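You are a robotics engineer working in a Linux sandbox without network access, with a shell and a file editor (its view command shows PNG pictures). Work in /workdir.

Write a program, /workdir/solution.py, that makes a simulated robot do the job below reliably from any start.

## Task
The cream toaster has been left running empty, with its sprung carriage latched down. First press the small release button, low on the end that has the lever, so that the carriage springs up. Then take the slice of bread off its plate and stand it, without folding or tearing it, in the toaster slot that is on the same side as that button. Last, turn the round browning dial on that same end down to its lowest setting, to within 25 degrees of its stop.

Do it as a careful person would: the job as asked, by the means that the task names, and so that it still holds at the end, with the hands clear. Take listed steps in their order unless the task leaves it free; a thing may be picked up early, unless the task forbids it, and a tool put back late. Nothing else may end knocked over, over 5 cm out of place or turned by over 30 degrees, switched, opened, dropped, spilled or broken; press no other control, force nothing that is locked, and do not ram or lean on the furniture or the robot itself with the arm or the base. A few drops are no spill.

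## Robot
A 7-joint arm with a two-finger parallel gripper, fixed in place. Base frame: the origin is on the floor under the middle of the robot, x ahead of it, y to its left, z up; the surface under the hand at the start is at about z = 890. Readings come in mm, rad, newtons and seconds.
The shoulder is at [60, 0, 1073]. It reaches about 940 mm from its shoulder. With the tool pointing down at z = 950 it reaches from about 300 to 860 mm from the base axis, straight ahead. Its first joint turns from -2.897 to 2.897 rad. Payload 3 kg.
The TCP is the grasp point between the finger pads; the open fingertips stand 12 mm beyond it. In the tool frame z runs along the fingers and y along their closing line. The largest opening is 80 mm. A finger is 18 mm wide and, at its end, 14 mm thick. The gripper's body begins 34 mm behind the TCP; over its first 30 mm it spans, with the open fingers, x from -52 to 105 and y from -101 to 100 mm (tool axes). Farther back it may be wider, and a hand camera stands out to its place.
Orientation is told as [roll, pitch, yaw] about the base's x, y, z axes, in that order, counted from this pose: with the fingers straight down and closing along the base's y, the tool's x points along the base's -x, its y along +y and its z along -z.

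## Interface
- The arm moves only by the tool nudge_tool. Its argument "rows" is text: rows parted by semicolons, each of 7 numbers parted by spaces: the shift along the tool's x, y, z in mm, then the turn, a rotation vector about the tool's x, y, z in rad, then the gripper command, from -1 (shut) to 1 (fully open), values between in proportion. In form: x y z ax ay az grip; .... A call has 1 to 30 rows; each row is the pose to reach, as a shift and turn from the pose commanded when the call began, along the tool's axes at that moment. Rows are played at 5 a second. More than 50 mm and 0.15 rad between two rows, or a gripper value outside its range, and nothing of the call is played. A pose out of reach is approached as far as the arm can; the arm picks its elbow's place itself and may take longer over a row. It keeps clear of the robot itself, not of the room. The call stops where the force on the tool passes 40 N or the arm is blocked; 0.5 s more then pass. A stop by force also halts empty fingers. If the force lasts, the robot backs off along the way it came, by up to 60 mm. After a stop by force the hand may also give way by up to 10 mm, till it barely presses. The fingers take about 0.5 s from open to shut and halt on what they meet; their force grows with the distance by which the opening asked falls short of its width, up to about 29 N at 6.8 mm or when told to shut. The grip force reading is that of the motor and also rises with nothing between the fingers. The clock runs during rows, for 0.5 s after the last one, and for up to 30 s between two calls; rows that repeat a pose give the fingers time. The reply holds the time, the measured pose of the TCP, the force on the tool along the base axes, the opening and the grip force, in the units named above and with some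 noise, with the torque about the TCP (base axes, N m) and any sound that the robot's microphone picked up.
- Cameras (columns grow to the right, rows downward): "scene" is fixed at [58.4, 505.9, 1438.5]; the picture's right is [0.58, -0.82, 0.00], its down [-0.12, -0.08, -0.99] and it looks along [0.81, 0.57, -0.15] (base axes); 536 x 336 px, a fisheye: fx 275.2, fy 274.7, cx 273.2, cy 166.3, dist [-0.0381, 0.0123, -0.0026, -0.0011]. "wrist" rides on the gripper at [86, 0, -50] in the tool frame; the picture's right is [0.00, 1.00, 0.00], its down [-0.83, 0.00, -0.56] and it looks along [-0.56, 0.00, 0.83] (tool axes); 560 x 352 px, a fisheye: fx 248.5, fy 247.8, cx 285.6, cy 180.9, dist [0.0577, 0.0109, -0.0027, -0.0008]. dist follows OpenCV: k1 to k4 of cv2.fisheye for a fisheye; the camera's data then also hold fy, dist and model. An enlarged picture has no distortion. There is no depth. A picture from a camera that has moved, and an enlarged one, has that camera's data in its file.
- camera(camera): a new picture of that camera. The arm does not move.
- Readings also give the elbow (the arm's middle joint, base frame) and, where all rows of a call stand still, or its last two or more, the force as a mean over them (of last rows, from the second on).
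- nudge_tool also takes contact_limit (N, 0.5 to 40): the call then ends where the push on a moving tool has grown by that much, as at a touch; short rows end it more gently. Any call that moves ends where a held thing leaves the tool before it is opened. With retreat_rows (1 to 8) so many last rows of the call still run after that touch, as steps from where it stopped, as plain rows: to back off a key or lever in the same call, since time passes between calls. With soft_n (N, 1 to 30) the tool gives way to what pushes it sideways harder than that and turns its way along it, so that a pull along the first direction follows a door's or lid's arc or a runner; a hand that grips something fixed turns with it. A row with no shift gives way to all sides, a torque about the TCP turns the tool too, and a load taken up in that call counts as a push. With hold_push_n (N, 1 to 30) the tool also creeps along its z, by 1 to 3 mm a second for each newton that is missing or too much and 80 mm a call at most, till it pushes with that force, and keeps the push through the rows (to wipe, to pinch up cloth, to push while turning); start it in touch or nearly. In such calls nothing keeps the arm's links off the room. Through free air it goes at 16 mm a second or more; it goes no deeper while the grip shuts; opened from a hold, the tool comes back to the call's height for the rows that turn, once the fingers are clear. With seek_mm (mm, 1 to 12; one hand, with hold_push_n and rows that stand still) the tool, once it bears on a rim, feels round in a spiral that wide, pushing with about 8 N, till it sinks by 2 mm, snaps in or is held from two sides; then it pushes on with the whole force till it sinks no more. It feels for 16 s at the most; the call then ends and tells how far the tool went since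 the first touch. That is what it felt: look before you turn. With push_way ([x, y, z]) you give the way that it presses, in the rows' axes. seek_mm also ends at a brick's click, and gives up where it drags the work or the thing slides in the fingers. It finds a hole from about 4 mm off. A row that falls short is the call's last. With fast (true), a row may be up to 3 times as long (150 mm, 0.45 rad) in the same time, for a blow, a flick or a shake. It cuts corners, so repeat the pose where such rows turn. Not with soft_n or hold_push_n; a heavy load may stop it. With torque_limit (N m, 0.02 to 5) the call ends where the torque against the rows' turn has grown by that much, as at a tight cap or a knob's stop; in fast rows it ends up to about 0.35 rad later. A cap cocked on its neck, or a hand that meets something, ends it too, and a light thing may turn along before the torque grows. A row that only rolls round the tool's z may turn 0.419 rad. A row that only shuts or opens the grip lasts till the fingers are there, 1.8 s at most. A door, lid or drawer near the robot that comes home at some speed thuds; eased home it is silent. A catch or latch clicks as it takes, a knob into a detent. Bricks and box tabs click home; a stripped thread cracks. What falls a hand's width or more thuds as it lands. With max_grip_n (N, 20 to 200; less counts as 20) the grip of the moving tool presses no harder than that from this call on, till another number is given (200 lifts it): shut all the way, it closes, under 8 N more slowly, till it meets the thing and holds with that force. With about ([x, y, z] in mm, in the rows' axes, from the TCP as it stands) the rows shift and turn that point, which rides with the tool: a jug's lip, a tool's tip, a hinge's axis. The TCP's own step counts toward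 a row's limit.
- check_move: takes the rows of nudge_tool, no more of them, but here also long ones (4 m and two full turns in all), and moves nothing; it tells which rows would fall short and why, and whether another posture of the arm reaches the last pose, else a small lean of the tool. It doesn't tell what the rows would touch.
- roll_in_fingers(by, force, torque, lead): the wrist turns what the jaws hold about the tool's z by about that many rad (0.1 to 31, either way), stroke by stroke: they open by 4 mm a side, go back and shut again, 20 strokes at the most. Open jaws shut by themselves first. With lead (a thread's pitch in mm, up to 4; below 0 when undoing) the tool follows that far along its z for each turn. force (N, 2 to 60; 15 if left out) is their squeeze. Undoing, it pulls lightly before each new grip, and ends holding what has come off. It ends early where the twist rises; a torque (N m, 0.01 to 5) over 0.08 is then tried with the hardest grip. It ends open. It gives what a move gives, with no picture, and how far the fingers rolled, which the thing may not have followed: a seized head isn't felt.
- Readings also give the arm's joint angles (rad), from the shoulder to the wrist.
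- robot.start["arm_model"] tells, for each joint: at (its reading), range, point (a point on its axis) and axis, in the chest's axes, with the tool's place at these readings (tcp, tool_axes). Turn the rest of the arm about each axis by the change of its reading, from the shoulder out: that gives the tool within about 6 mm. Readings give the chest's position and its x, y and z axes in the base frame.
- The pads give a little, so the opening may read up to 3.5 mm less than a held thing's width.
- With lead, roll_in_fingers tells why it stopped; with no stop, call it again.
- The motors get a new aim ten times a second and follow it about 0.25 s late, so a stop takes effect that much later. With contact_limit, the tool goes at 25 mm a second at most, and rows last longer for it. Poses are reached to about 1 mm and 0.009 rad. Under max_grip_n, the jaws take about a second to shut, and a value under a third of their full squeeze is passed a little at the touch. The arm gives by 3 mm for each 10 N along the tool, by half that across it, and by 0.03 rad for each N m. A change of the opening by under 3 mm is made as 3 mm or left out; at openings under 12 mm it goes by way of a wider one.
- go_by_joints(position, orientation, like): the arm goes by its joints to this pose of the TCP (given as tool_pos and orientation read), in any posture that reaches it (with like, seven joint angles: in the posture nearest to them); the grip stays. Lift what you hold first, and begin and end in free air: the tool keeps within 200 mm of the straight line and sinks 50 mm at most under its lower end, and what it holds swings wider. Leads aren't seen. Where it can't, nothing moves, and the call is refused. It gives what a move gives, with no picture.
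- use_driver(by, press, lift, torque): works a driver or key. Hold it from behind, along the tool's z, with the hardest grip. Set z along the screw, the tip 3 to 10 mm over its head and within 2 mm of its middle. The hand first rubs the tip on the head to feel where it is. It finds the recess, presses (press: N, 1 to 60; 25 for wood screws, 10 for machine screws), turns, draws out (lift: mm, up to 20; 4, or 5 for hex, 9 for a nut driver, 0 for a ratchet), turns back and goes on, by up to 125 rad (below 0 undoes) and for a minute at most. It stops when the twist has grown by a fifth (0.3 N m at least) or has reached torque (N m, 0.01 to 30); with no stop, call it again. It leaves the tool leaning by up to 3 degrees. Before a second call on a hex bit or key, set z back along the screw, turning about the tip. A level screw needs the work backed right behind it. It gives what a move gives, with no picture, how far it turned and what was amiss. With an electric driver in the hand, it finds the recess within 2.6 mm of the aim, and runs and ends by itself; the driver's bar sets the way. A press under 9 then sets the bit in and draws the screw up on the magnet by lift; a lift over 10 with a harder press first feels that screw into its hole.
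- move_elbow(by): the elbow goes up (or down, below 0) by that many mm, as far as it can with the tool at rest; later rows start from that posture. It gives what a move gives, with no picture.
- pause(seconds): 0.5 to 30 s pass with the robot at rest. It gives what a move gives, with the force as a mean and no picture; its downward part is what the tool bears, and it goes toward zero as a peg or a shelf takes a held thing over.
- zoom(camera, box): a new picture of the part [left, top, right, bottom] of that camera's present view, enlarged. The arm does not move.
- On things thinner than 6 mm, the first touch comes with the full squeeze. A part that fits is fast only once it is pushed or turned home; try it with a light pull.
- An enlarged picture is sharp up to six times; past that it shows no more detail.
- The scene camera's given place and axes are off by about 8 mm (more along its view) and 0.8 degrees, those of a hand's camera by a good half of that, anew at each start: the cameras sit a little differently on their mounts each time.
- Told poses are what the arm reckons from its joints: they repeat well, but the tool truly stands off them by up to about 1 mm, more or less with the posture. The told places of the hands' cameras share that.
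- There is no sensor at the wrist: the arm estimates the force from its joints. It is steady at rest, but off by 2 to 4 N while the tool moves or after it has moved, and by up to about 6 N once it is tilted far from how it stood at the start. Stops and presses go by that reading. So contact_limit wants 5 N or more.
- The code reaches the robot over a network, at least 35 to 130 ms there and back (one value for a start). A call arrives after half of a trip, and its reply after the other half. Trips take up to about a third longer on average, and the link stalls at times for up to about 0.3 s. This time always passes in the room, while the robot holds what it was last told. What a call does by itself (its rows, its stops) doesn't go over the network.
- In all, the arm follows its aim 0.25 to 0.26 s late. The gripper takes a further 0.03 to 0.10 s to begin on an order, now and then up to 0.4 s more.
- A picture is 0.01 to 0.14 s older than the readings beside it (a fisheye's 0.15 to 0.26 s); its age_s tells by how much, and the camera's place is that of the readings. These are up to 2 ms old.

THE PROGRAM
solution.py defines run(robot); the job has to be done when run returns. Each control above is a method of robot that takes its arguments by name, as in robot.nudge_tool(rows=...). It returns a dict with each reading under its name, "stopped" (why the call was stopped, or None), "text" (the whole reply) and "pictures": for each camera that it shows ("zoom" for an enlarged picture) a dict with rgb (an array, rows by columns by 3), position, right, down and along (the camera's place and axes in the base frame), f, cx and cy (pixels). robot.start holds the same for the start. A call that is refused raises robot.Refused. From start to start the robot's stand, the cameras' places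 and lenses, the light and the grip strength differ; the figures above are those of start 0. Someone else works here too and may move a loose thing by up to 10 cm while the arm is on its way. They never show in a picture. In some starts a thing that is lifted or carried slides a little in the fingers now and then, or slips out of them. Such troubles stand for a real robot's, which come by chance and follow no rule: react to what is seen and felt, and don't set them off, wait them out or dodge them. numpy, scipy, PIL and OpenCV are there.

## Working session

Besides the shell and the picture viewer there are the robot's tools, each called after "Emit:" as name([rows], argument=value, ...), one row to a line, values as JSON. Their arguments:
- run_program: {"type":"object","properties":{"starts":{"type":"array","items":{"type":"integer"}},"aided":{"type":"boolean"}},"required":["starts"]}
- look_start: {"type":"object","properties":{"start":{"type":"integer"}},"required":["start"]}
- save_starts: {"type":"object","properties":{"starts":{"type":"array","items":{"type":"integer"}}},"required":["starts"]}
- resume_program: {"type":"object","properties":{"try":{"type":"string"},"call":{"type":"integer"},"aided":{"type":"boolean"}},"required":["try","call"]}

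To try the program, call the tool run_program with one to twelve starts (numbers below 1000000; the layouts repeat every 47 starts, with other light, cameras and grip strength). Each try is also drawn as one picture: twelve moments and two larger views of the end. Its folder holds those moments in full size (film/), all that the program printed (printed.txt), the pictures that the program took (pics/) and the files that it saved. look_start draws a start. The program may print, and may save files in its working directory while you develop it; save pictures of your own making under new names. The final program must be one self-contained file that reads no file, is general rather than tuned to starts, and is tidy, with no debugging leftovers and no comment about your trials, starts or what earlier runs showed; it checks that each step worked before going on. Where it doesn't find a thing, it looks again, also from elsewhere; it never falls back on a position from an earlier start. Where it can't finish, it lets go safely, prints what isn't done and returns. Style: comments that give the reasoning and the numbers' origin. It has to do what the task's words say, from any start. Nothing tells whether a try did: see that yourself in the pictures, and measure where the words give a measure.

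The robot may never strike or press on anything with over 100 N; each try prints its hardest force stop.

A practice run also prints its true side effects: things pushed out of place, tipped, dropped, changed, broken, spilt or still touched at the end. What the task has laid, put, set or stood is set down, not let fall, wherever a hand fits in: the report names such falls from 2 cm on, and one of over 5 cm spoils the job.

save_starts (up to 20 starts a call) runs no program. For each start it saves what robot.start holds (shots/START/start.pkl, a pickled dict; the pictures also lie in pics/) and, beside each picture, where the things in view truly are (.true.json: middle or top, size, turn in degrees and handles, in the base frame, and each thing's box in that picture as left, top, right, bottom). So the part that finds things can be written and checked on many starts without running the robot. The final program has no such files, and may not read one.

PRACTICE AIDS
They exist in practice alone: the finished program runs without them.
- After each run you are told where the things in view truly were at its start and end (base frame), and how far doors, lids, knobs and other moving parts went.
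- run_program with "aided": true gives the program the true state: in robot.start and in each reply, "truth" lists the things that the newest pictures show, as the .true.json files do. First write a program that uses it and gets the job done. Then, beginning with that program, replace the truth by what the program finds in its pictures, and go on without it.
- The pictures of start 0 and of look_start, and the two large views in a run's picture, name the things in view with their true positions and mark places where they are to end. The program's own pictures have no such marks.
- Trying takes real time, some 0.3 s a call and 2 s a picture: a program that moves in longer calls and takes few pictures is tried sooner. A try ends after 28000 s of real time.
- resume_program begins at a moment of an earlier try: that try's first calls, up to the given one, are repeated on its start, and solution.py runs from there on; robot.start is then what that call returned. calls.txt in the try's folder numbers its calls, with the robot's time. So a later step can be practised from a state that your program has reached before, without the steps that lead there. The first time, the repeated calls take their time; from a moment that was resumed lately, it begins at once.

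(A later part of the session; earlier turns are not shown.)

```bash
            self.lay_back()
        if self.toaster is not None and self.toaster.clearance(arm.tcp) < 100 and arm.tcp[2] < TOP:
            arm.move(arm.tcp - 70 * self.toaster.inward + 40 * UP)       # out from under the lever
        arm.rise(TOP + 100)


def run(robot):
    job = Job(robot)
    steps = [("release the carriage", job.release_carriage),
             ("stand the slice in the slot", job.load_slice),
             ("turn the dial down", job.turn_dial_down)]
    for done, (_, step) in enumerate(steps):
        try:
            step()
        except (Trouble, robot.Refused) as trouble:
            print(f"Not done: {', '.join(name for name, _ in steps[done:])} ({trouble}).")
            break
    job.withdraw()
E
sed -i 's/COUNTER/WORKTOP/g' dev/xhead.py dev/margins.py
sed -i "s/'%s %s %s'%(m\[:3\],m\[3:\]\*1000,r)/'%s %s'%(m[:3],m[3:]*1000)/" dev/hook.py
dev/build.sh final; awk 'length>100{print FILENAME": "FNR": "length}' solution.py; wc -l solution.py; python -m pyflakes solution.py 2>&1 | head
cat > /tmp/a.py <<'E'
import sys; sys.path.insert(0,'/workdir/dev')
from margins import *
old={}; exec(''.join(open(f).read() for f in sorted(glob.glob('/workdir/dev/src_v1/*.py'))),old)
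for h in (1,-1):
    a=old['toaster_edges']()*[*[1,h,1]*4,1]; b=toaster_edges(h)
    print(np.abs(a[np.lexsort(np.round(a,3).T)]-b[np.lexsort(np.round(b,3).T)]).max())
run='019_start22'
for k,n,t in events(run):
    v=lv(run,n)
    if k=='Slice': s=Slice(v,P0 if n>99 else level(v.tcp)+(200*unit(level(v.tcp)) if v.tcp[2]>1200 else 0),420 if v.tcp[2]>1200 else MOVED); print(t.strip()[:70],'|',round(s.quality,2),uvz(s.middle),s.yaw,s.on_plate)
    if k=='held_slice': print(held_slice(v))
    if k=='slice_stands': print(slice_stands(v,t))
    if k=='carriage_is_up': print(t.carriage_is_up(v))
    if k=='dial_angle': print(t.dial_angle(v))
E
python /tmp/a.py
```

```text
954 solution.py
python3.13: No module named pyflakes
0.0
0.0
False
True
56     Slice q 0.64 [479.0, -137.9, 910.1] yaw 57 plate [480.9, -139.8 | 0.64 [ 478.88 -138.43    0.  ] 57.0 True
60     Slice q 0.86 [479.7, -139.3, 909.8] yaw 57 plate [480.3, -139.4 | 0.86 [ 480.41 -139.02    0.  ] 57.0 True
64     Slice q 0.92 [479.7, -140.0, 909.8] yaw 57 plate [480.5, -137.6 | 0.92 [ 479.84 -139.72    0.  ] 57.0 True
77     Slice q 0.83 [437.5, -191.9, 920.7] yaw 57 plate [481.0, -139.4 | 0.83 [ 437.56 -191.77    0.  ] 417.0 True
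[75.5  -1.26]
[75.5  -1.29]
True
96.0
6.0
```

```bash
cd /workdir; wc -l solution.py; cat solution.py | sed -n 1,480p
```

```text
954 solution.py
"""Release the toaster's carriage, stand the slice in the button's slot, turn the dial down.

The wrist camera finds everything: shape models of the toaster, the plate and the slice are fitted
to its pictures, first from high up and once more just before each touch, because things may be
moved meanwhile. Lengths are in mm, angles in degrees, places in the base frame. The things' sizes
are measured from pictures rectified onto their faces; the hand's sizes are those of the task.
"""
import cv2
import numpy as np
from scipy.spatial.transform import Rotation

UP = np.array([0.0, 0.0, 1.0])
WORKTOP = 890.0        # its height, as the task gives it
MOVED = 132.0          # how far round its last place a thing is sought; it may be moved by 100 mm


class Trouble(Exception):
    """A step can't be finished."""


# ------------------------------------------------------------------ geometry

def unit(v):
    return np.asarray(v, float) / np.linalg.norm(v)


def level(v):
    """v without its height."""
    return np.asarray(v, float) * [1, 1, 0]


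def apart(p, q):
    """The level distance between two points."""
    return np.linalg.norm(level(p - q), axis=-1)


def heading(angle):
    return np.array([np.cos(np.radians(angle)), np.sin(np.radians(angle)), 0.0])


def bearing(v):
    return np.degrees(np.arctan2(v[1], v[0]))


def turn(axis, angle):
    return Rotation.from_rotvec(np.radians(angle) * unit(axis)).as_matrix()


def plane(centre, half, step):
    """A level square grid of points round centre."""
    x, y = np.meshgrid(*[np.arange(-half, half + step / 2, step)] * 2)
    return centre + np.dstack([x, y, 0 * x])


def past_circle(point, way, middle, radius):
    """How far point lies beyond where its line along way leaves the circle; below 0 inside."""
    off = point - middle
    return off @ way - np.sqrt(max((off @ way) ** 2 - off @ off + radius ** 2, 0))


def tool_axes(ahead, pitch, camera=None):
    """Axes of a tool that points along the level direction ahead, pitch degrees downward.

    The camera sits on the tool's +x side. It trails below the tool, with the jaws closing level,
    unless camera gives another direction for it.
    """
    z = np.cos(np.radians(pitch)) * ahead - np.sin(np.radians(pitch)) * UP
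    x = -ahead if camera is None else camera
    x = unit(x - z * (x @ z))
    return np.column_stack([x, np.cross(z, x), z])


# ------------------------------------------------------------------ pictures

class View:
    """A picture of the wrist camera, with the tool's pose and opening at that time."""

    def __init__(self, picture, tcp, axes, opening, mount):
        self.picture, self.tcp, self.axes, self.mount = picture, tcp, axes, mount
        self.fisheye = picture.get("model") == "fisheye"
        self.focal = np.array([picture["f"], picture.get("fy", picture["f"])])
        self.middle = np.array([picture["cx"], picture["cy"]])
        # Logarithms make contrasts the same under any light; the 8 calms the grain in the dark.
        colour = np.log(picture["rgb"].astype(np.float32) + 8)
        self.light = colour.mean(axis=2)
        self.warmth = colour[..., 0] - colour[..., 2]
        hidden = self._hidden(opening)
        self.light[hidden] = self.warmth[hidden] = np.nan

    def camera(self):
        """The camera's place and axes, corrected by the mount's error (shift, turn; tool axes)."""
        told = np.column_stack([self.picture[k] for k in ("right", "down", "along")])
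        return (self.picture["position"] + self.axes @ self.mount[:3],
                Rotation.from_rotvec(self.axes @ self.mount[3:]).as_matrix() @ told)

    def _bend(self, angle):
        return np.polyval([*self.picture["dist"][::-1], 1], angle ** 2)

    def _hidden(self, opening):
        """Pixels that show the hand itself or the dim border of the lens's circle."""
        rows, columns = self.light.shape
        c = (np.dstack(np.meshgrid(np.arange(columns), np.arange(rows))) - self.middle) / self.focal
        off = np.linalg.norm(c, axis=2) + 1e-9
        angle = np.arctan(off)
        for _ in range(6 if self.fisheye else 0):
            angle = off / self._bend(angle)
        place, axes = self.camera()
        rays = np.dstack([c * (np.sin(angle) / off)[..., None], np.cos(angle)]) @ axes.T @ self.axes
        eye = (place - self.tcp) @ self.axes
        # Where each ray meets the fingers' near flank (tool x = 9); their links widen backwards.
        reach = (9 - eye[0]) / np.minimum(rays[..., 0], -1e-6)
        y, z = np.abs(eye[1] + reach * rays[..., 1]), eye[2] + reach * rays[..., 2]
        finger = (z < 16) & (y > 0.4 * opening - 6) & (y < opening / 2 + 20 + 1.1 * (12 - z))
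        return finger | (z < -22) | (angle > np.radians(64))

    def pixels(self, points):
        place, axes = self.camera()
        c = ((points - place) @ axes).astype(np.float32)
        if self.fisheye:
            off = np.hypot(c[..., 0], c[..., 1]) + 1e-6
            angle = np.minimum(np.arctan2(off, c[..., 2]), 1.5)
            scale = angle * self._bend(angle) / off
        else:
            scale = 1 / np.maximum(c[..., 2], 1e-3)
        return c[..., :2] * scale[..., None] * self.focal + self.middle

    def sample(self, image, points):
        """The image's values at points in space; NaN where this view doesn't show them."""
        px = self.pixels(points).astype(np.float32).reshape(-1, 2)
        rows = np.pad(px, ((0, -len(px) % 512), (0, 0))).reshape(-1, 512, 2)  # remap wants a sheet
        values = cv2.remap(image, rows, None, cv2.INTER_LINEAR, borderValue=np.nan)
        return values.ravel()[:len(px)].reshape(points.shape[:-1])

    def brown(self, points):
        """Crust is 0.6 to 0.9 warmer than the room's middle tone, whatever the colour cast."""
        return self.sample(self.warmth, points) - np.nanmedian(self.warmth) > 0.4


def blur(image, sigma):
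    """Gaussian blur that leaves NaN pixels out."""
    known = np.isfinite(image).astype(np.float32)
    return (cv2.GaussianBlur(np.nan_to_num(image), (0, 0), sigma)
            / (cv2.GaussianBlur(known, (0, 0), sigma) + 1e-6))


def calibrate(views, centre, mount):
    """Find the error of the camera's mount, several mm, and write it into mount.

    The worktop's veins must land on the same spots when the views are laid onto its plane.
    Coarse to fine, this solves for the shift and turn that make them agree. Reflections and
    standing things disagree whatever the mount, so each patch counts by how well it matches.
    """
    spread = np.array([4, 4, 4, 0.008, 0.008, 0.008])     # the task's figures, in mm and rad
    for step in (6, 6, 6, 4, 4, 3, 3, 2, 2, 1.5, 1.5, 1.5):
        points = plane(level(centre) + WORKTOP * UP, 260, step)
        layers = []
        for view in views:
            image = view.sample(view.light, points)
            veins = blur(image, 1) - blur(image, 4)
            veins /= np.sqrt(blur(veins ** 2, 6)) + 0.01
            veins[np.isnan(image)] = np.nan
            dy, dx = np.gradient(veins, step)
            # Moving the ray by m moves its hit on the plane by m - ray * m_z / ray_z.
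            ray = points - view.camera()[0]
            slope = np.dstack([dx, dy, -(dx * ray[..., 0] + dy * ray[..., 1]) / ray[..., 2]])
            layers.append((veins, np.dstack([slope @ view.axes, np.cross(ray, slope) @ view.axes])))
        normal, pull = np.diag(spread ** -2.0), -mount / spread ** 2
        for i, (a, change_a) in enumerate(layers):
            for b, change_b in layers[:i]:
                shared = np.isfinite(change_a[..., 0] + change_b[..., 0] + a + b)
                weight = 0.05 * np.clip(blur(a * b, 6)[shared], 0, 1) ** 4
                change = (change_a - change_b)[shared]
                normal += change.T @ (change * weight[:, None])
                pull += change.T @ ((a - b)[shared] * weight)
        mount += np.linalg.solve(normal, pull)


# ------------------------------------------------------------------ rigid things, by their edges

# On the toaster, a runs inward from the middle of the lever's end, b sideways toward the button,
# and z is the height.
HALF_LENGTH, HALF_WIDTH, TOP, CARRIAGE = 135.0, 84.0, 1080.0, 1010.0
SLOT_B, BUTTON_B, DIAL_B, CONTROLS_Z = 28.0, 30.0, -30.0, 928.0
BUTTON_OUT, DIAL_OUT = 4.0, 12.0           # how far they stand out of the shell
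PLATE_RADIUS, RIM = 100.0, 909.5
PLATE_PROFILE = ([58, 74, 84, 94, 100], [896, 901, 904.5, 909, 910])     # radius, height


def edge(point, bright, reach, normal=UP, second=None):
    """A point on a dark-to-bright edge: the way to the bright side, how far from it both sides
    keep their shade, and the normals that must face the camera for it to show."""
    return [*point, *bright, *normal, *(normal if second is None else second), reach]


def toaster_edges(hand):
    """The toaster's edges round its middle; hand is 1 with the button on the left, else -1."""
    a, b, z = np.diag([1, hand, 1])
    edges = []
    for s in (-1, 1):
        # The chrome round the slots may mirror light or dark, so both of its borders are listed.
        for side, end in ((44, 84), (52, 91.5)):
            edges += [edge(k * a + s * side * b + TOP * z, s * b, 16) for k in (-70, -25, 25, 70)]
            edges += [edge(s * end * a + k * b + TOP * z, s * a, 16) for k in (-28, 28)]
        # The cream shell ends on a black plinth.
        edges += [edge(s * 134.5 * a + k * b + 906.5 * z, z, 15, s * a) for k in (-40, -15, 15, 40)]
        edges += [edge(k * a + s * HALF_WIDTH * b + 906.5 * z, z, 15, s * b)
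                  for k in (-75, -25, 25, 75)]
        # The lever runs in a slit 6.5 mm wide.
        edges += [edge(-133 * a + s * 3.2 * b + k * z, s * b, 3, -a) for k in (992, 1004, 1016)]
    # A knob's outline is its foot on the side toward the camera, and its tip on the far side.
    for middle, radius, out in ((DIAL_B, 11, DIAL_OUT), (BUTTON_B, 6, BUTTON_OUT)):
        for angle in np.radians(np.arange(22.5, 360, 45)):
            n = np.cos(angle) * b + np.sin(angle) * z
            foot = -HALF_LENGTH * a + middle * b + CONTROLS_Z * z + radius * n
            edges += [edge(foot, n, 0.7 * radius, -a, n),
                      edge(foot - out * a, n, 0.7 * radius, -a, -n)]
    return np.array(edges)


def edge_contrasts(view, edges, poses, offset):
    """For poses (x, y, yaw): the contrast, from -1 to 1, across each edge; NaN if it is hidden."""
    cos, sin = np.cos(np.radians(poses[:, 2:])), np.sin(np.radians(poses[:, 2:]))

    def turned(v):
        return np.dstack([cos * v[:, 0] - sin * v[:, 1], sin * v[:, 0] + cos * v[:, 1],
                          0 * cos + v[:, 2]])

    points = turned(edges[:, :3]) + level(poses)[:, None]
    sight = view.camera()[0] - points
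    distance = np.linalg.norm(sight, axis=2)
    gap = np.minimum(np.maximum(offset, distance / view.focal[0]), edges[:, 12])  # a pixel at least
    across = turned(edges[:, 3:6]) * gap[..., None]
    contrast = np.tanh(view.sample(view.light, points + across)
                       - view.sample(view.light, points - across))
    shows = (((turned(edges[:, 6:9]) * sight).sum(axis=2) > 0.2 * distance)
             & ((turned(edges[:, 9:12]) * sight).sum(axis=2) > 0))
    return np.where(shows, contrast, np.nan)


def fit_edges(view, edges, centre, radius, yaws):
    """The pose (x, y, yaw) within radius of centre that the view bears out best, with the mean
    contrast of its edges and their number. The best few of a coarse grid are each refined."""
    def merit(poses, offset):
        # An edge that should show and doesn't counts against the pose.
        return np.nansum(edge_contrasts(view, edges, poses, offset) - 0.1, axis=1)

    spots = level(plane(centre, radius, 12).reshape(-1, 3))
    in_sight = np.isfinite(view.sample(view.light, spots + edges[:, 2].mean() * UP))
    spots = spots[in_sight | (apart(spots, centre) < 150)]
    poses = np.concatenate([spots + yaw * UP for yaw in yaws])
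    merits = np.concatenate([merit(poses[k:k + 2000], 15) for k in range(0, len(poses), 2000)])
    near = np.mgrid[-2:3, -2:3, -2:3].reshape(3, -1).T * [1, 1, 0.6 * (len(yaws) > 1)]
    near = np.unique(near, axis=0)
    fits = []
    for _ in range(8):
        pose = poses[np.argmax(merits)]
        merits[np.linalg.norm(poses - pose, axis=1) < 30] = -np.inf
        for step in (6, 4, 2.5, 1.5, 1, 0.6, 0.3):
            pose = (pose + step * near)[np.argmax(merit(pose + step * near, 1.2 * step))]
        fits.append(pose)
    pose = fits[np.argmax(merit(np.array(fits), 2))]
    contrast = edge_contrasts(view, edges, pose[None], 2)[0]
    count = np.isfinite(contrast).sum()
    return pose, np.nansum(contrast) / max(count, 1), count


def find_plate(view, centre, radius):
    """The middle of the plate, or None. Its rim gives a contrast of 0.5 or more, veins 0.15."""
    edges = np.array([edge(PLATE_RADIUS * heading(k) + RIM * UP, -heading(k), 12)
                      for k in range(0, 360, 9)])
    pose, contrast, count = fit_edges(view, edges, centre, radius, [0])
    return level(pose) if contrast > 0.3 and count >= 15 else None


def find_front_edge(view, yaw):
    """A point on the worktop's front edge and the way outward, or None. Seen from in front, the
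    dark stone and its shadow end 60 mm under the top, where the pale cupboard begins."""
    edges = np.array([edge((0, k, WORKTOP - 60), (-1, 0, 0), 12) for k in range(-200, 201, 16)])
    centre = view.camera()[0] + 100 * heading(yaw)
    pose, contrast, count = fit_edges(view, edges, centre, 108, yaw + np.arange(-30, 31, 10))
    return (level(pose), -heading(pose[2])) if contrast > 0.3 and count >= 12 else None


class Toaster:
    """The toaster as a view shows it within radius of centre."""

    def __init__(self, view, centre, radius, yaws=range(0, 360, 12), hands=(1, -1)):
        fits = []
        for hand in hands:
            pose, contrast, count = fit_edges(view, toaster_edges(hand), centre, radius, yaws)
            fits.append(((contrast - 0.1) * count, hand, pose, contrast))
        self.merit, self.hand, pose, self.contrast = max(fits, key=lambda fit: fit[0])
        self.middle, self.yaw = level(pose), pose[2]
        self.inward, self.side = heading(self.yaw), self.hand * heading(self.yaw + 90)
        # The toaster scores 10 to 25, chance fits on other things under 5.
        self.found = self.merit > 7

    def at(self, a, b, z):
        return self.middle + (a - HALF_LENGTH) * self.inward + b * self.side + z * UP

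    def clearance(self, point):
        """The level distance of point from the toaster's footprint."""
        off = np.abs([(point - self.middle) @ way for way in (self.inward, self.side)])
        return np.linalg.norm(np.maximum(off - [HALF_LENGTH, HALF_WIDTH], 0))

    def again(self, view):
        """The same toaster in a new view."""
        return Toaster(view, self.middle, MOVED, self.yaw + np.arange(-30, 31, 10), [self.hand])

    def nearby(self, view):
        """The best fit in a close view that starts from this pose and keeps its yaw."""
        return Toaster(view, self.middle, 0, [self.yaw], [self.hand])

    def seems_unmoved(self, view):
        """Close views judge the toaster's place well across it, but poorly along it."""
        near = self.nearby(view)
        shift = near.middle - self.middle
        return near.contrast > 0.3 and abs(shift @ self.side) < 5 and abs(shift @ self.inward) < 20

    def carriage_is_up(self, view):
        """The black lever (34 mm wide) hides the cream on both sides of its slit, at z = 970
        when latched and 75 mm higher when free."""
        b, z = np.meshgrid([-12, -9, 9, 12], [-3, 0, 3])
        spots = self.at(-15, b[..., None], z[..., None])
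        low, high = (np.nanmean(view.sample(view.light, spots + k * UP)) for k in (970, 1045))
        return low - high > 0.3

    def dial_angle(self, view):
        """The angle of the dial's white mark, clockwise from the lowest setting at twelve o'clock,
        or None. The scale spans 250 degrees; the count breaks in the middle of the rest."""
        angles = np.arange(-54, 306, 2)
        right = -self.hand * np.sin(np.radians(angles))[:, None, None]
        high = np.cos(np.radians(angles))[:, None, None]
        radii = np.arange(5, 8.6, 0.5)[:, None]
        spokes = self.at(-DIAL_OUT, DIAL_B + radii * right, CONTROLS_Z + radii * high)
        light = view.sample(view.light, spokes).mean(axis=1)
        light = sum(np.roll(light, k) for k in range(-3, 4)) / 7
        return float(angles[np.argmax(light)]) if light.max() - np.median(light) > 0.3 else None


# ------------------------------------------------------------------ the slice, by its crust

# The middle line of the crust on the slice's face (one half; x runs toward the loaf's crown).
HALF_OUTLINE = [(-55.5, 0), (-55.8, 36), (-52.5, 43), (-46.5, 47), (-36, 48.7), (-20, 47.7),
                (0, 48), (14, 47), (25, 52.8), (34, 54.6), (43, 50.7), (49.5, 43), (53, 33),
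                (55.5, 17)]
OUTLINE = np.array(HALF_OUTLINE + [(55.7, 0)] + [(x, -y) for x, y in HALF_OUTLINE[:0:-1]])
CORNERS = np.array([(-53, 44.5), (45.5, 49.5), (45.5, -49.5), (-53, -44.5)])
THICKNESS = 12.0


def match_slice(view, centre, slope, radius, step, yaws):
    """The best (quality, middle, yaw) of the outline on a sloping plane through centre."""
    reach = 72                                 # half the slice's diagonal
    points = plane(centre, radius + reach, step)
    points[..., 2] += (points - centre) @ slope
    # Crust is a band under 18 mm wide that is warmer than both its sides.
    crust = cv2.morphologyEx(np.nan_to_num(view.sample(view.warmth, points)), cv2.MORPH_TOPHAT,
                             np.ones([int(18 / step) | 1] * 2, np.uint8))
    crust = np.clip(crust / 0.3, 0, 1)
    # Crumb is plain and about as bright as anything in the room.
    light = np.nan_to_num(view.sample(view.light, points)) - np.nanpercentile(view.light, 95)
    crumb = np.float32(np.clip((light + 1.0) / 0.4, 0, 1) * (1 - crust))
    crust = cv2.GaussianBlur(cv2.dilate(crust, np.ones((3, 3), np.uint8)), (0, 0), 0.7)
    half, best = int(reach / step), (-1.0, centre, 0.0)
    for yaw in yaws:
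        outline = OUTLINE @ turn(UP, yaw)[:2, :2].T / step
        line, inside = np.zeros((2, 2 * half + 1, 2 * half + 1), np.float32)
        cv2.polylines(line, [np.int32(16 * (outline + half))], True, 1, shift=4)
        cv2.fillPoly(inside, [np.int32(16 * (0.85 * outline + half))], 1, shift=4)
        quality = (cv2.matchTemplate(crust, line / line.sum(), cv2.TM_CCORR)
                   * cv2.matchTemplate(crumb, inside / inside.sum(), cv2.TM_CCORR) ** 2)
        row, column = np.unravel_index(np.argmax(quality), quality.shape)
        if quality[row, column] > best[0]:
            best = (quality[row, column], points[row + half, column + half], yaw)
    return best


class Slice:
    """The lying slice as a view shows it within radius of centre, and the plate if that is near."""

    def __init__(self, view, centre, radius):
        centre, slope = level(centre) + RIM * UP, np.zeros(3)
        _, centre, yaw = match_slice(view, centre, slope, radius, 2.5, range(0, 360, 6))
        self.plate = find_plate(view, centre, PLATE_RADIUS + 80)
        self.on_plate = self.plate is not None and apart(centre, self.plate) < PLATE_RADIUS - 5
        if self.on_plate:
            # Off the plate's middle it rides up on the rim: by 12 mm and 1 in 5.5 when 70 mm off.
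            slope = 0.0026 * level(centre - self.plate)
            centre = centre + 0.165 * apart(centre, self.plate) * UP
        else:
            centre = level(centre) + (WORKTOP + THICKNESS) * UP
        # The four sides look much alike at the coarse scale, so all four turns are tried again.
        yaws = [yaw + quarter + k for quarter in (0, 90, 180, 270) for k in np.arange(-6, 7, 1.5)]
        self.quality, centre, self.yaw = match_slice(view, centre, slope, 14, 1.0, yaws)
        self.middle = level(centre)
        self.corners, self.outline = (self.middle + shape @ turn(UP, self.yaw).T[:2]
                                      for shape in (CORNERS, OUTLINE))
        # A slice scores 0.5 to 0.95, the worktop's veins and other things under 0.3.
        self.found = self.quality > 0.4


def held_slice(view):
    """The camera sees a held slice edge-on, as a band of crust that runs out from the jaws to the
    next corner. Gives the tool's (x, y) of the band's end at tool z = 28, or None without one."""
    y, x = np.meshgrid(np.arange(-30, 30.1, 0.5), np.arange(22, 90, 0.5))
    brown = np.uint8(view.brown(view.tcp + np.dstack([x, y, 0 * x + 28]) @ view.axes.T))
    brown = cv2.morphologyEx(brown, cv2.MORPH_OPEN, np.ones((5, 13), np.uint8))  # half as thick
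    count, labels, stats, _ = cv2.connectedComponentsWithStats(brown)
    bands = [k for k in range(1, count)
             if stats[k, cv2.CC_STAT_TOP] == 0 and stats[k, cv2.CC_STAT_HEIGHT] > 40]
    if not bands:
        return None
    band = labels == max(bands, key=lambda k: stats[k, cv2.CC_STAT_AREA])
    end = x[band].max()
    return np.array([end, y[band & (x > end - 8)].mean()])


def slice_stands(view, toaster):
    """Whether a view from the side shows 60 mm of crust where a seated slice has its top edge:
    100 to 110 mm above the carriage, give or take its lean."""
    a, z = np.meshgrid(np.arange(45, 225.0), CARRIAGE + np.arange(88, 125.0))
    brown = view.brown(toaster.at(a[..., None], SLOT_B, z[..., None]))
    return (brown.sum(axis=0) >= 3).sum() > 60


# ------------------------------------------------------------------ the arm

OPEN = 80.0
PINCH = 3.0                                # holds the crumb with 3 to 5 N; 7 N would dent it
TIP = 12.0                                 # from the TCP to the fingertips
LEADING_EDGE = np.array([-9.0, 0.0, TIP])  # of the fingertips, when the tool is pitched forward


class Arm:
    """Moves given in the base frame, on top of nudge_tool."""

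    def __init__(self, robot):
        self.robot, self.opening, self.mount = robot, OPEN, np.zeros(6)
        self._read(robot.start)

    def _read(self, reply):
        self.reply, self.tcp = reply, np.array(reply["tool_pos"], float)
        self.axes = Rotation.from_euler("xyz", reply["orientation"]).as_matrix() * [-1, 1, -1]

    def _swing(self, axes):
        return Rotation.from_matrix(self.axes.T @ axes).as_rotvec()

    def play(self, steps, **options):
        """Go through steps of (tcp, axes, opening). True unless the robot stopped on the way."""
        for first in range(0, len(steps), 30):
            part = steps[first:first + 30]
            rows = "; ".join("%.2f %.2f %.2f %.4f %.4f %.4f %.3f" % (
                *(tcp - self.tcp) @ self.axes, *self._swing(axes), 2 * opening / OPEN - 1)
                for tcp, axes, opening in part)
            self.opening = part[-1][2]
            self._read(self.robot.nudge_tool(rows=rows, **options))
            if self.reply["stopped"]:
                return False
        return True

    def move(self, tcp=None, axes=None, opening=None, stride=40.0, rest=0, **options):
        """Go straight, stride mm a row, then stand for rest rows. True if the tool got there."""
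        tcp = self.tcp if tcp is None else tcp
        axes = self.axes if axes is None else axes
        opening = self.opening if opening is None else opening
        for _ in range(4):
            shift, swing = tcp - self.tcp, self._swing(axes)
            count = int(max(np.linalg.norm(shift) / stride, np.linalg.norm(swing) / 0.11)) + 1
            steps = [(self.tcp + k * shift, self.axes @ Rotation.from_rotvec(k * swing).as_matrix(),
                      opening) for k in np.arange(1, count + 1) / count]
            if self.play(steps + steps[-1:] * rest, **options):
                return self.is_at(tcp, axes)
            # Crumb that yields in the pinch is also reported as a thing that has left the tool,
            # so the move goes on, and whether the slice is still there is checked afterwards.
            if "left the tool" not in self.reply["stopped"]:
                break
        return False

    def is_at(self, tcp, axes):
```

```bash
cd /workdir; cat solution.py | sed -n 480,960p
```

```text
    def is_at(self, tcp, axes):
        return np.linalg.norm(tcp - self.tcp) < 4 and np.linalg.norm(self._swing(axes)) < 0.04

    def rise(self, height):
        if self.tcp[2] < height:
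            self.move(level(self.tcp) + height * UP)

    def grip(self, opening):
        self.move(opening=opening, rest=1)

    def look(self):
        # A picture is up to 0.26 s older than its pose, and the arm settles 0.25 s late.
        self._read(self.robot.pause(seconds=0.5))
        picture = self.robot.camera(camera="wrist")["pictures"]["wrist"]
        return View(picture, self.tcp, self.axes, self.reply["grip_width"], self.mount)

    def holds_slice(self):
        """By feel (empty jaws read under 0.3 N), and by eye before it is given up for lost."""
        return self.opening == PINCH and (self.reply["grip_force"] > 1.2
                                          or held_slice(self.look()) is not None)


class Scoop:
    """Poses of a hand that reaches along ahead under a corner of the slice which stands out over
    an edge. foot lies under that edge, 30 mm lower than the corner."""

    PITCH = 41                             # any flatter, and the hand's body meets the worktop

    def __init__(self, foot, ahead):
        self.foot, self.ahead = foot, ahead
        across = np.cross(UP, ahead)
        # With the camera toward the base, the wrist's last joint stays far from its ends.
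        self.camera = -np.sign(across @ foot) * across
        self.axes = self.pitched(self.PITCH)
        self.upper_jaw = np.sign(self.axes[2, 1])
        # The lower finger rises as the jaws close, so the corner is bent up only gently.
        self.closing = [self.step(*step) for step in (
            (-4, 20), (-4, 25, 70), (-3, 30, 58), (-1, 35, 46), (2, 39, 34), (4, 43, 24),
            (6, 46, 16))]

    def pitched(self, pitch):
        return tool_axes(self.ahead, pitch, self.camera)

    def step(self, past, height, opening=OPEN):
        """The lower finger's inner tip that far past the edge and that high above foot."""
        tip = self.foot + past * self.ahead + height * UP
        return tip + self.axes @ [0, self.upper_jaw * opening / 2, -TIP], self.axes, opening


# ------------------------------------------------------------------ the job

HIGH = 1260.0          # the fingers, and a slice that hangs 125 mm from them, clear all things here
# At this pitch the fingertips reach the controls, 38 mm above the worktop, while the camera stays
# off the worktop and the hand's body off the lever.
CONTROL_PITCH = 50
OVERHANG = 38.0        # over the plate's rim: a finger fits under the corner, and nothing tips
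SUPPORT = 18.0         # how far the slice's middle stays inside the worktop's edge
ASIDE = 130.0          # any nearer the front of the base, the elbow can't fold enough for a scoop


class Job:
    def __init__(self, robot):
        self.arm = Arm(robot)
        # Where things were last seen.
        self.toaster = self.slice_near = self.plate = self.front_edge = None
        self.upper_jaw = 1

    # ---- finding things

    def search(self, kind):
        """Look out over the worktop from high up, first ahead and then to both sides."""
        arm = self.arm
        arm.rise(HIGH - 60)
        for aim in bearing(arm.tcp) + np.array([0, -35, 35, -70, 70]):
            now = bearing(arm.tcp)
            for way in np.linspace(now, aim, int(abs(aim - now) / 40) + 2)[1:]:    # round the base
                arm.move(380 * heading(way) + HIGH * UP, tool_axes(heading(way), 72), OPEN)
            thing = kind(arm.look(), 650 * heading(aim), 420)
            if thing.found:
                return thing
        raise Trouble(f"the {kind.__name__.lower()} is nowhere to be seen")

    def view_from(self, a, b, z, pitch, skew=0):
        """A view from a place given in the toaster's measures. It needn't be reached exactly."""
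        ahead = heading(self.toaster.yaw + self.toaster.hand * skew)
        self.arm.move(self.toaster.at(a, b, z), tool_axes(ahead, pitch))
        return self.arm.look()

    def update_toaster(self, view):
        """Take over the toaster's pose from the view. Gives its shift, or None if it isn't seen."""
        before, seen = self.toaster, self.toaster.again(view)
        if not seen.found:
            return None
        self.toaster = seen
        return max(apart(seen.at(a, 0, 0), before.at(a, 0, 0)) for a in (0, HALF_LENGTH))

    def sight_toaster(self, b=0):
        """Measure the toaster from where its top and its end both show, wherever it is now."""
        for _ in range(4):
            view = self.view_from(-90, b, HIGH, 76)
            shift = self.update_toaster(view)
            if shift is not None and shift < 30:
                return view
            if shift is None and self.arm.holds_slice():
                b = -b                         # the slice may be hiding it
            elif shift is None:
                self.toaster = self.search(Toaster)
        raise Trouble("the toaster can't be made out")

    def calibrate_camera(self):
        """Three turns of the hand over the bare worktop before the toaster, and a low view."""
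        views = [self.sight_toaster()]
        views += [self.view_from(-150, b, 1180, 85, skew) for b, skew in ((90, -45), (-90, 45))]
        views.append(self.view_from(-150, 0, 1090, 65))
        calibrate(views, self.toaster.at(-100, 0, 0), self.arm.mount)
        self.update_toaster(views[-1])

    def face_controls(self):
        """Stand before the lever's end and measure it. From here the controls are seen steeply
        enough to give their distance to about 2 mm."""
        for _ in range(4):
            view = self.view_from(-130, 0, 1030, 60)
            shift = self.update_toaster(view)
            if shift is not None and shift < 15:
                return view
            if shift is None:
                self.arm.rise(HIGH)
                self.sight_toaster()
        raise Trouble("the toaster's controls can't be made out")

    def close_in(self, b):
        """Go to 55 mm before the controls. Gives the view there, or None if the toaster has been
        moved meanwhile."""
        view = self.view_from(-55, b, CONTROLS_Z + 30, CONTROL_PITCH)
        return view if self.toaster.seems_unmoved(view) else None

    def sight_slice(self):
        """Measure the lying slice from straight above, wherever it is now."""
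        arm = self.arm
        for _ in range(5):
            aim = self.search(Slice).middle if self.slice_near is None else self.slice_near
            height = TOP + (-10 if self.toaster.clearance(aim) > 170 else 80)
            arm.rise(height)
            # The camera looks forward past the fingers; this puts the slice mid-picture.
            arm.move(aim - 10 * unit(aim) + height * UP, tool_axes(unit(aim), 90), OPEN)
            seen = Slice(arm.look(), aim, MOVED)
            self.slice_near = seen.middle if seen.found else None
            if seen.found and apart(seen.middle, aim) < 30:
                self.plate = self.plate if seen.plate is None else seen.plate
                return seen
        raise Trouble("the slice can't be made out")

    def sight_front_edge(self):
        """The camera has to be out in front of the worktop, as near to the base as it gets."""
        inward, side = self.toaster.inward, self.toaster.side
        self.arm.rise(TOP + 70)
        for b in (0, 120, -120):
            self.arm.move(330 * inward + b * side + (TOP + 70) * UP, tool_axes(inward, 90), OPEN)
            front_edge = find_front_edge(self.arm.look(), self.toaster.yaw)
            if front_edge is not None:
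                return front_edge
        raise Trouble("the slice is off its plate, and the worktop's edge can't be made out")

    # ---- step 1: the button

    def press_button(self, deeper):
        arm, toaster = self.arm, self.toaster
        axes = tool_axes(toaster.inward, CONTROL_PITCH)

        def tip_at(a):
            # 4 mm off the button's middle, away from the lever, which shoots up past the hand.
            return toaster.at(a, BUTTON_B + 4, CONTROLS_Z + 1) - axes @ LEADING_EDGE

        arm.move(tip_at(-28), axes, 0, stride=15, rest=2)
        # The button is home after 2 mm and would then shove the toaster, so the last stretch
        # goes by single millimetres until the carriage is heard or the push is felt.
        if arm.move(tip_at(-BUTTON_OUT - 4), axes, stride=5, contact_limit=8):
            rest_force = np.array(arm.reply["force"])
            for a in np.arange(-BUTTON_OUT - 3, 2.5 + deeper):
                arm.move(tip_at(a), axes, rest=1)
                push = (rest_force - arm.reply["force"]) @ toaster.inward
                if "heard" in arm.reply["text"] or arm.reply["stopped"] or push > 12:
                    break
        arm.move(tip_at(-50) + 20 * UP, axes, stride=20)
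        arm.opening = OPEN

    def release_carriage(self):
        self.toaster = self.search(Toaster)
        self.calibrate_camera()
        for tries_left in range(4, -1, -1):
            view = self.face_controls()
            if self.toaster.carriage_is_up(view):
                return
            if tries_left and self.close_in(0) is not None:
                self.press_button(deeper=4 - tries_left)
        raise Trouble("the carriage stays down")

    # ---- step 2: the slice

    def awkwardness(self, middle, out):
        """Of a scoop that comes from the direction out. The arm scoops most easily across its own
        line of reach, from a little on the near side, and the hand needs 30 cm of room there."""
        crowded = min(self.toaster.clearance(middle + k * out) for k in (150, 300)) < 130
        return abs(np.degrees(np.arccos(np.clip(out @ unit(middle), -1, 1))) - 105) + 40 * crowded

    def push_slice(self, seen, out, distance):
        """Cradle the rear corner between the open fingers and slide the slice along out."""
        arm, across, axes = self.arm, np.cross(UP, out), tool_axes(-out, 90)
        crust = np.linspace(seen.outline, np.roll(seen.outline, 1, axis=0), 20).reshape(-1, 3)
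        crust -= seen.middle

        def meetings(offset):
            """Where each finger (18 mm wide, 40 to 54 mm off the hand's middle) meets the crust."""
            return [(crust[s * (crust @ across - offset) > 39] @ out).min() - 9 for s in (-1, 1)]

        # Both fingers should meet it at once, or the slice would turn.
        offset = min(np.arange(-10, 10.1, 0.5), key=lambda offset: np.ptp(meetings(offset)))
        first, last = min(meetings(offset)) - 8, np.mean(meetings(offset)) + 1 + distance

        def tcp_at(along):
            """The fingertips skim the plate's slope."""
            spot = seen.middle + along * out + offset * across
            feet = np.array([spot + x * out + y * across for x in (-9, 9) for y in (-54, 54)])
            floor = np.interp(apart(feet, seen.plate).max(), *PLATE_PROFILE)
            return spot + (max(floor + 1.5, 899) + TIP) * UP

        arm.move(seen.middle + (first + 25) * out + (RIM + 90) * UP, axes, OPEN)
        now = Slice(arm.look(), seen.middle, MOVED)
        if not now.found or apart(now.middle, seen.middle) > 8:
            return
        if (arm.move(tcp_at(first) + 18 * UP, axes, stride=25)
                and arm.move(tcp_at(first), axes, stride=3, contact_limit=6)):
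            way = np.linspace(first, last, int(last - first) // 4 + 2)
            arm.play([(tcp_at(along), axes, OPEN) for along in way], contact_limit=6)
            self.slice_near = seen.middle + distance * out
        arm.move(arm.tcp - 4 * out + 3 * UP)
        arm.move(arm.tcp + 40 * UP, stride=20)

    def drag_slice(self, seen):
        """Two fingertips, sunk 4 mm into the crumb (3 N), take the slice along in place and turn.
        It goes round the plate to the worktop's front edge and ends square to it."""
        arm, (on_edge, outward) = self.arm, self.front_edge
        along, detour, spot = np.cross(UP, outward), 0, np.zeros(3)
        if self.plate is not None:
            along *= np.sign((seen.middle - self.plate) @ along)
            detour = max(PLATE_RADIUS + 80 - (seen.middle - self.plate) @ along, 0)
            spot = 20 * unit(seen.middle - self.plate)     # the other end may lie on the rim
        clear = seen.middle + detour * along
        goal = (on_edge @ outward - SUPPORT) * outward + max(clear @ along, ASIDE) * along
        spin = turn(UP, (bearing(outward) - seen.yaw + 45) % 90 - 45)
        # From the TCP the hand reaches 101 mm to both sides and 52 mm inward.
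        if min(self.toaster.clearance(place + spot + k * along)
               for place in (seen.middle, clear) for k in (-50, 0, 50)) < 55:
            raise Trouble("the slice lies too near the toaster to be reached")
        axes = tool_axes(-outward, 90)
        spot = spot + (WORKTOP + THICKNESS - 4 + TIP) * UP
        arm.move(seen.middle + spot + 160 * UP, axes, 36)
        arm.move(seen.middle + spot + 35 * UP, axes, stride=25)
        if (arm.move(seen.middle + spot, axes, stride=4, contact_limit=10)
                and arm.move(clear + spot, axes, stride=5, contact_limit=10)
                and arm.move(goal + spin @ spot, spin @ axes, stride=5, contact_limit=10)):
            self.slice_near = goal
        arm.move(arm.tcp + 40 * UP, stride=10)

    def scoop_slice(self, scoop, plate=None):
        """Slip one finger under the overhanging corner, lift it and pinch it by its faces."""
        arm = self.arm
        arm.move(scoop.step(-60, 130)[0], scoop.pitched(90), OPEN)
        if not arm.move(*scoop.step(-60, 90)):
            return
        if plate is not None:
            now = find_plate(arm.look(), plate, 24)
            if now is None or apart(now, plate) > 7:
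                return
        if not (arm.move(*scoop.step(-57, 30), stride=20)
                and arm.move(*scoop.step(-50, 15), stride=4, contact_limit=8)
                and arm.move(*scoop.step(-4, 15), stride=5, contact_limit=8)):
            arm.move(arm.tcp - 50 * scoop.ahead + 10 * UP, stride=15)
            return
        arm.play(scoop.closing)
        for opening in (12, 9, 6, PINCH):      # closing in one go would overshoot
            arm.grip(opening)
        self.upper_jaw, pinched_at = scoop.upper_jaw, arm.tcp
        # Up and forward, so that the slice swings in under the hand without being dragged.
        for forward, up, pitch in ((30, 45, 65), (50, 115, 90)):
            arm.move(pinched_at + forward * scoop.ahead + up * UP, scoop.pitched(pitch), stride=15)

    def work_on_plate(self, seen):
        """Push the slice up the plate's slope until a corner stands out; scoop it once one does."""
        def cost(corner):
            return (self.awkwardness(seen.middle, unit(corner - seen.middle))
                    - 0.5 * apart(corner, seen.plate))

        corner = min(seen.corners, key=cost)
        out = unit(corner - seen.middle)
        # The least overhang across the finger's width counts.
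        overhang = min(past_circle(corner + k * np.cross(UP, out), out, seen.plate, PLATE_RADIUS)
                       for k in (-9, 0, 9))
        if overhang < OVERHANG - 8:
            self.push_slice(seen, out, OVERHANG - overhang)
        else:
            # A longer corner than this would reach the hand's body.
            foot = corner - min(overhang, OVERHANG + 4) * out + WORKTOP * UP
            self.scoop_slice(Scoop(foot, -out), seen.plate)

    def work_on_worktop(self, seen):
        """Drag a slice that is off its plate to the front edge; scoop it once it is there."""
        if self.front_edge is None:
            self.front_edge = self.sight_front_edge()
            return
        on_edge, outward = self.front_edge
        # Of the two front corners, the one further from the base leaves the arm more room.
        corner = max(sorted(seen.corners, key=outward.dot)[2:], key=np.linalg.norm)
        out = unit(corner - seen.middle)
        if ((on_edge - seen.middle) @ outward > SUPPORT + 8 or abs(out @ outward - 0.7) > 0.15
                or abs(seen.middle @ np.cross(UP, outward)) < ASIDE - 15):
            self.drag_slice(seen)
        else:
            # Coming in at 45 degrees, the finger's flank meets the edge 9 mm before its middle.
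            overhang = (corner - on_edge) @ outward / (out @ outward) - 9
            self.scoop_slice(Scoop(corner - overhang * out + (WORKTOP - 32) * UP, -out))

    def take_slice(self):
        """The slice is wider than the jaws open, so it has to be taken by its faces, at a corner
        that stands out over an edge. Each round looks afresh and does the next thing for that."""
        for _ in range(10):
            seen = self.sight_slice()
            if seen.on_plate:
                self.work_on_plate(seen)
            else:
                self.work_on_worktop(seen)
            if self.arm.holds_slice():
                return
        raise Trouble("the slice can't be picked up")

    def insert_slice(self):
        """Carry the slice over and stand it on the carriage, unless it is lost or won't go in."""
        arm = self.arm
        side = np.copysign(130, (arm.tcp - self.toaster.middle) @ self.toaster.side)
        arm.rise(TOP + 70)
        self.sight_toaster(side)
        for dodge in (0, 4, -4, 0):
            if not arm.holds_slice():
                return
            # At this pitch the camera clears the toaster's top, and the slice hangs 25 degrees off
            # upright with its middle 26 mm ahead of the TCP. It will roll back onto its edge, so
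            # it goes in 6 mm past the slot's middle. It stays bent some 3 mm toward the finger
            # that lifted it.
            axes = tool_axes(self.toaster.inward, 52)
            slot = self.toaster.at(HALF_LENGTH - 20, SLOT_B, 0)
            slot = slot + (3 + dodge) * self.upper_jaw * axes[:, 1]
            above = slot + (TOP + 155) * UP
            arm.move(above - 150 * self.toaster.inward, axes, stride=25)     # in line with the slot
            arm.move(above, axes, stride=25)
            view = arm.look()
            hanging = held_slice(view)
            if hanging is None:
                return
            if not self.toaster.seems_unmoved(view):
                before = self.toaster
                self.sight_toaster(side)
                if apart(self.toaster.middle, before.middle) > 4:
                    continue
                arm.move(above, axes, stride=25)
            # The further the slice has slid out of the jaws, the further out its next corner shows.
            hang = np.clip(110 + 2.4 * (hanging[0] - 76.5), 105, 140)
            arm.move(slot + (TOP + hang + 8) * UP, axes, stride=15)
            arm.move(slot + (TOP + hang - 22) * UP, axes, stride=6)
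            # A corner that has missed the slot has bent or swung the slice by now.
            entered = held_slice(arm.look())
            if entered is not None and np.abs(entered - hanging).max() < 6:
                arm.move(slot + (CARRIAGE + hang + 2) * UP, axes, stride=6, rest=1)
                arm.move(opening=34, rest=3)
                arm.move(arm.tcp - 50 * axes[:, 2], stride=12)
                return
            arm.move(above, axes, stride=15)

    def lay_back(self):
        """Lay the held slice on its plate, or else before the toaster: the scoop, run backwards."""
        arm = self.arm
        place = self.toaster.at(-130, 0, 0) if self.plate is None else self.plate
        arm.rise(HIGH)
        arm.move(place + HIGH * UP, tool_axes(unit(place), 90))
        plate = find_plate(arm.look(), place, MOVED)
        self.slice_near = place = place if plate is None else plate
        out = min(map(heading, range(0, 360, 15)), key=lambda out: self.awkwardness(place, out))
        scoop = Scoop(place + PLATE_RADIUS * out + WORKTOP * UP, -out)
        # The lowest corner, 120 mm from the TCP, lands in the middle, and the hand arcs round it.
        for back, up, pitch in ((-25, 220, 90), (-25, 145, 90), (5, 125, 90), (40, 112, 75),
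                                (75, 88, 58)):
            arm.move(place + back * out + (WORKTOP + up) * UP, scoop.pitched(pitch), stride=15)
        arm.move(*scoop.closing[-1][:2], stride=10)
        arm.play(scoop.closing[::-1] + [scoop.step(-back, 15) for back in (4, 15, 30, 45)])
        arm.move(*scoop.step(-57, 40))

    def slice_is_in(self):
        """Look at the slot from one side, and from the other as well before doubting it."""
        self.arm.rise(HIGH - 30)
        self.arm.opening = OPEN
        return any(slice_stands(self.view_from(50, -170 * s, HIGH - 30, 70, 55 * s), self.toaster)
                   for s in (1, -1))

    def load_slice(self):
        for _ in range(4):
            self.take_slice()
            self.insert_slice()
            if self.arm.holds_slice():
                self.lay_back()                # a new grip may suit the slot better
            elif self.slice_is_in():
                return
        raise Trouble("the slice doesn't go into the slot")

    # ---- step 3: the dial

    def turn_dial(self, angle):
        """Take the dial (22 mm wide) by its sides and turn it anticlockwise by angle."""
        arm, toaster = self.arm, self.toaster

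        def step(swing, gap, opening):
            """The hand swung clockwise round the dial's axis, its tips gap mm off the shell."""
            axes = turn(toaster.inward, swing) @ tool_axes(toaster.inward, CONTROL_PITCH)
            return toaster.at(-gap, DIAL_B, CONTROLS_Z) - axes @ LEADING_EDGE, axes, opening

        # The hand's ends come near the worktop beyond 18 degrees either way, so it takes several
        # strokes. They add up to the angle read, so the stop isn't forced.
        strokes = int(np.ceil(angle / 36))
        swings = np.linspace(1, -1, 10) * angle / strokes / 2
        arm.move(*step(swings[0], 25, 40), stride=15)
        if arm.move(*step(swings[0], 3, 40), stride=4, contact_limit=8):
            for stroke in range(strokes):
                if stroke:
                    arm.play([step(swing, 3, 40) for swing in swings[-2::-1]])
                arm.grip(18)
                arm.play([step(swing, 3, 18) for swing in swings[1:]], torque_limit=0.6)
                arm.grip(40)
        arm.move(*step(0, 30, 40), stride=10)
        arm.opening = OPEN

    def turn_dial_down(self):
        self.sight_toaster()
        for tries_left in range(4, -1, -1):
            self.face_controls()
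            view = self.close_in(DIAL_B)
            angle = None if view is None else self.toaster.nearby(view).dial_angle(view)
            # The mark is read to about 4 degrees, so this is well within the 25 asked for.
            if angle is not None and angle < 12:
                return
            if angle is not None and tries_left:
                self.turn_dial(angle)
        raise Trouble("the dial doesn't come down to its stop")

    # ---- the end

    def withdraw(self):
        """Put down what is still held and take the hand clear of everything."""
        arm = self.arm
        if arm.holds_slice():
            self.lay_back()
        if self.toaster is not None and self.toaster.clearance(arm.tcp) < 100 and arm.tcp[2] < TOP:
            arm.move(arm.tcp - 70 * self.toaster.inward + 40 * UP)       # out from under the lever
        arm.rise(TOP + 100)


def run(robot):
    job = Job(robot)
    steps = [("release the carriage", job.release_carriage),
             ("stand the slice in the slot", job.load_slice),
             ("turn the dial down", job.turn_dial_down)]
    for done, (_, step) in enumerate(steps):
        try:
            step()
        except (Trouble, robot.Refused) as trouble:
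            print(f"Not done: {', '.join(name for name, _ in steps[done:])} ({trouble}).")
            break
    job.withdraw()
```

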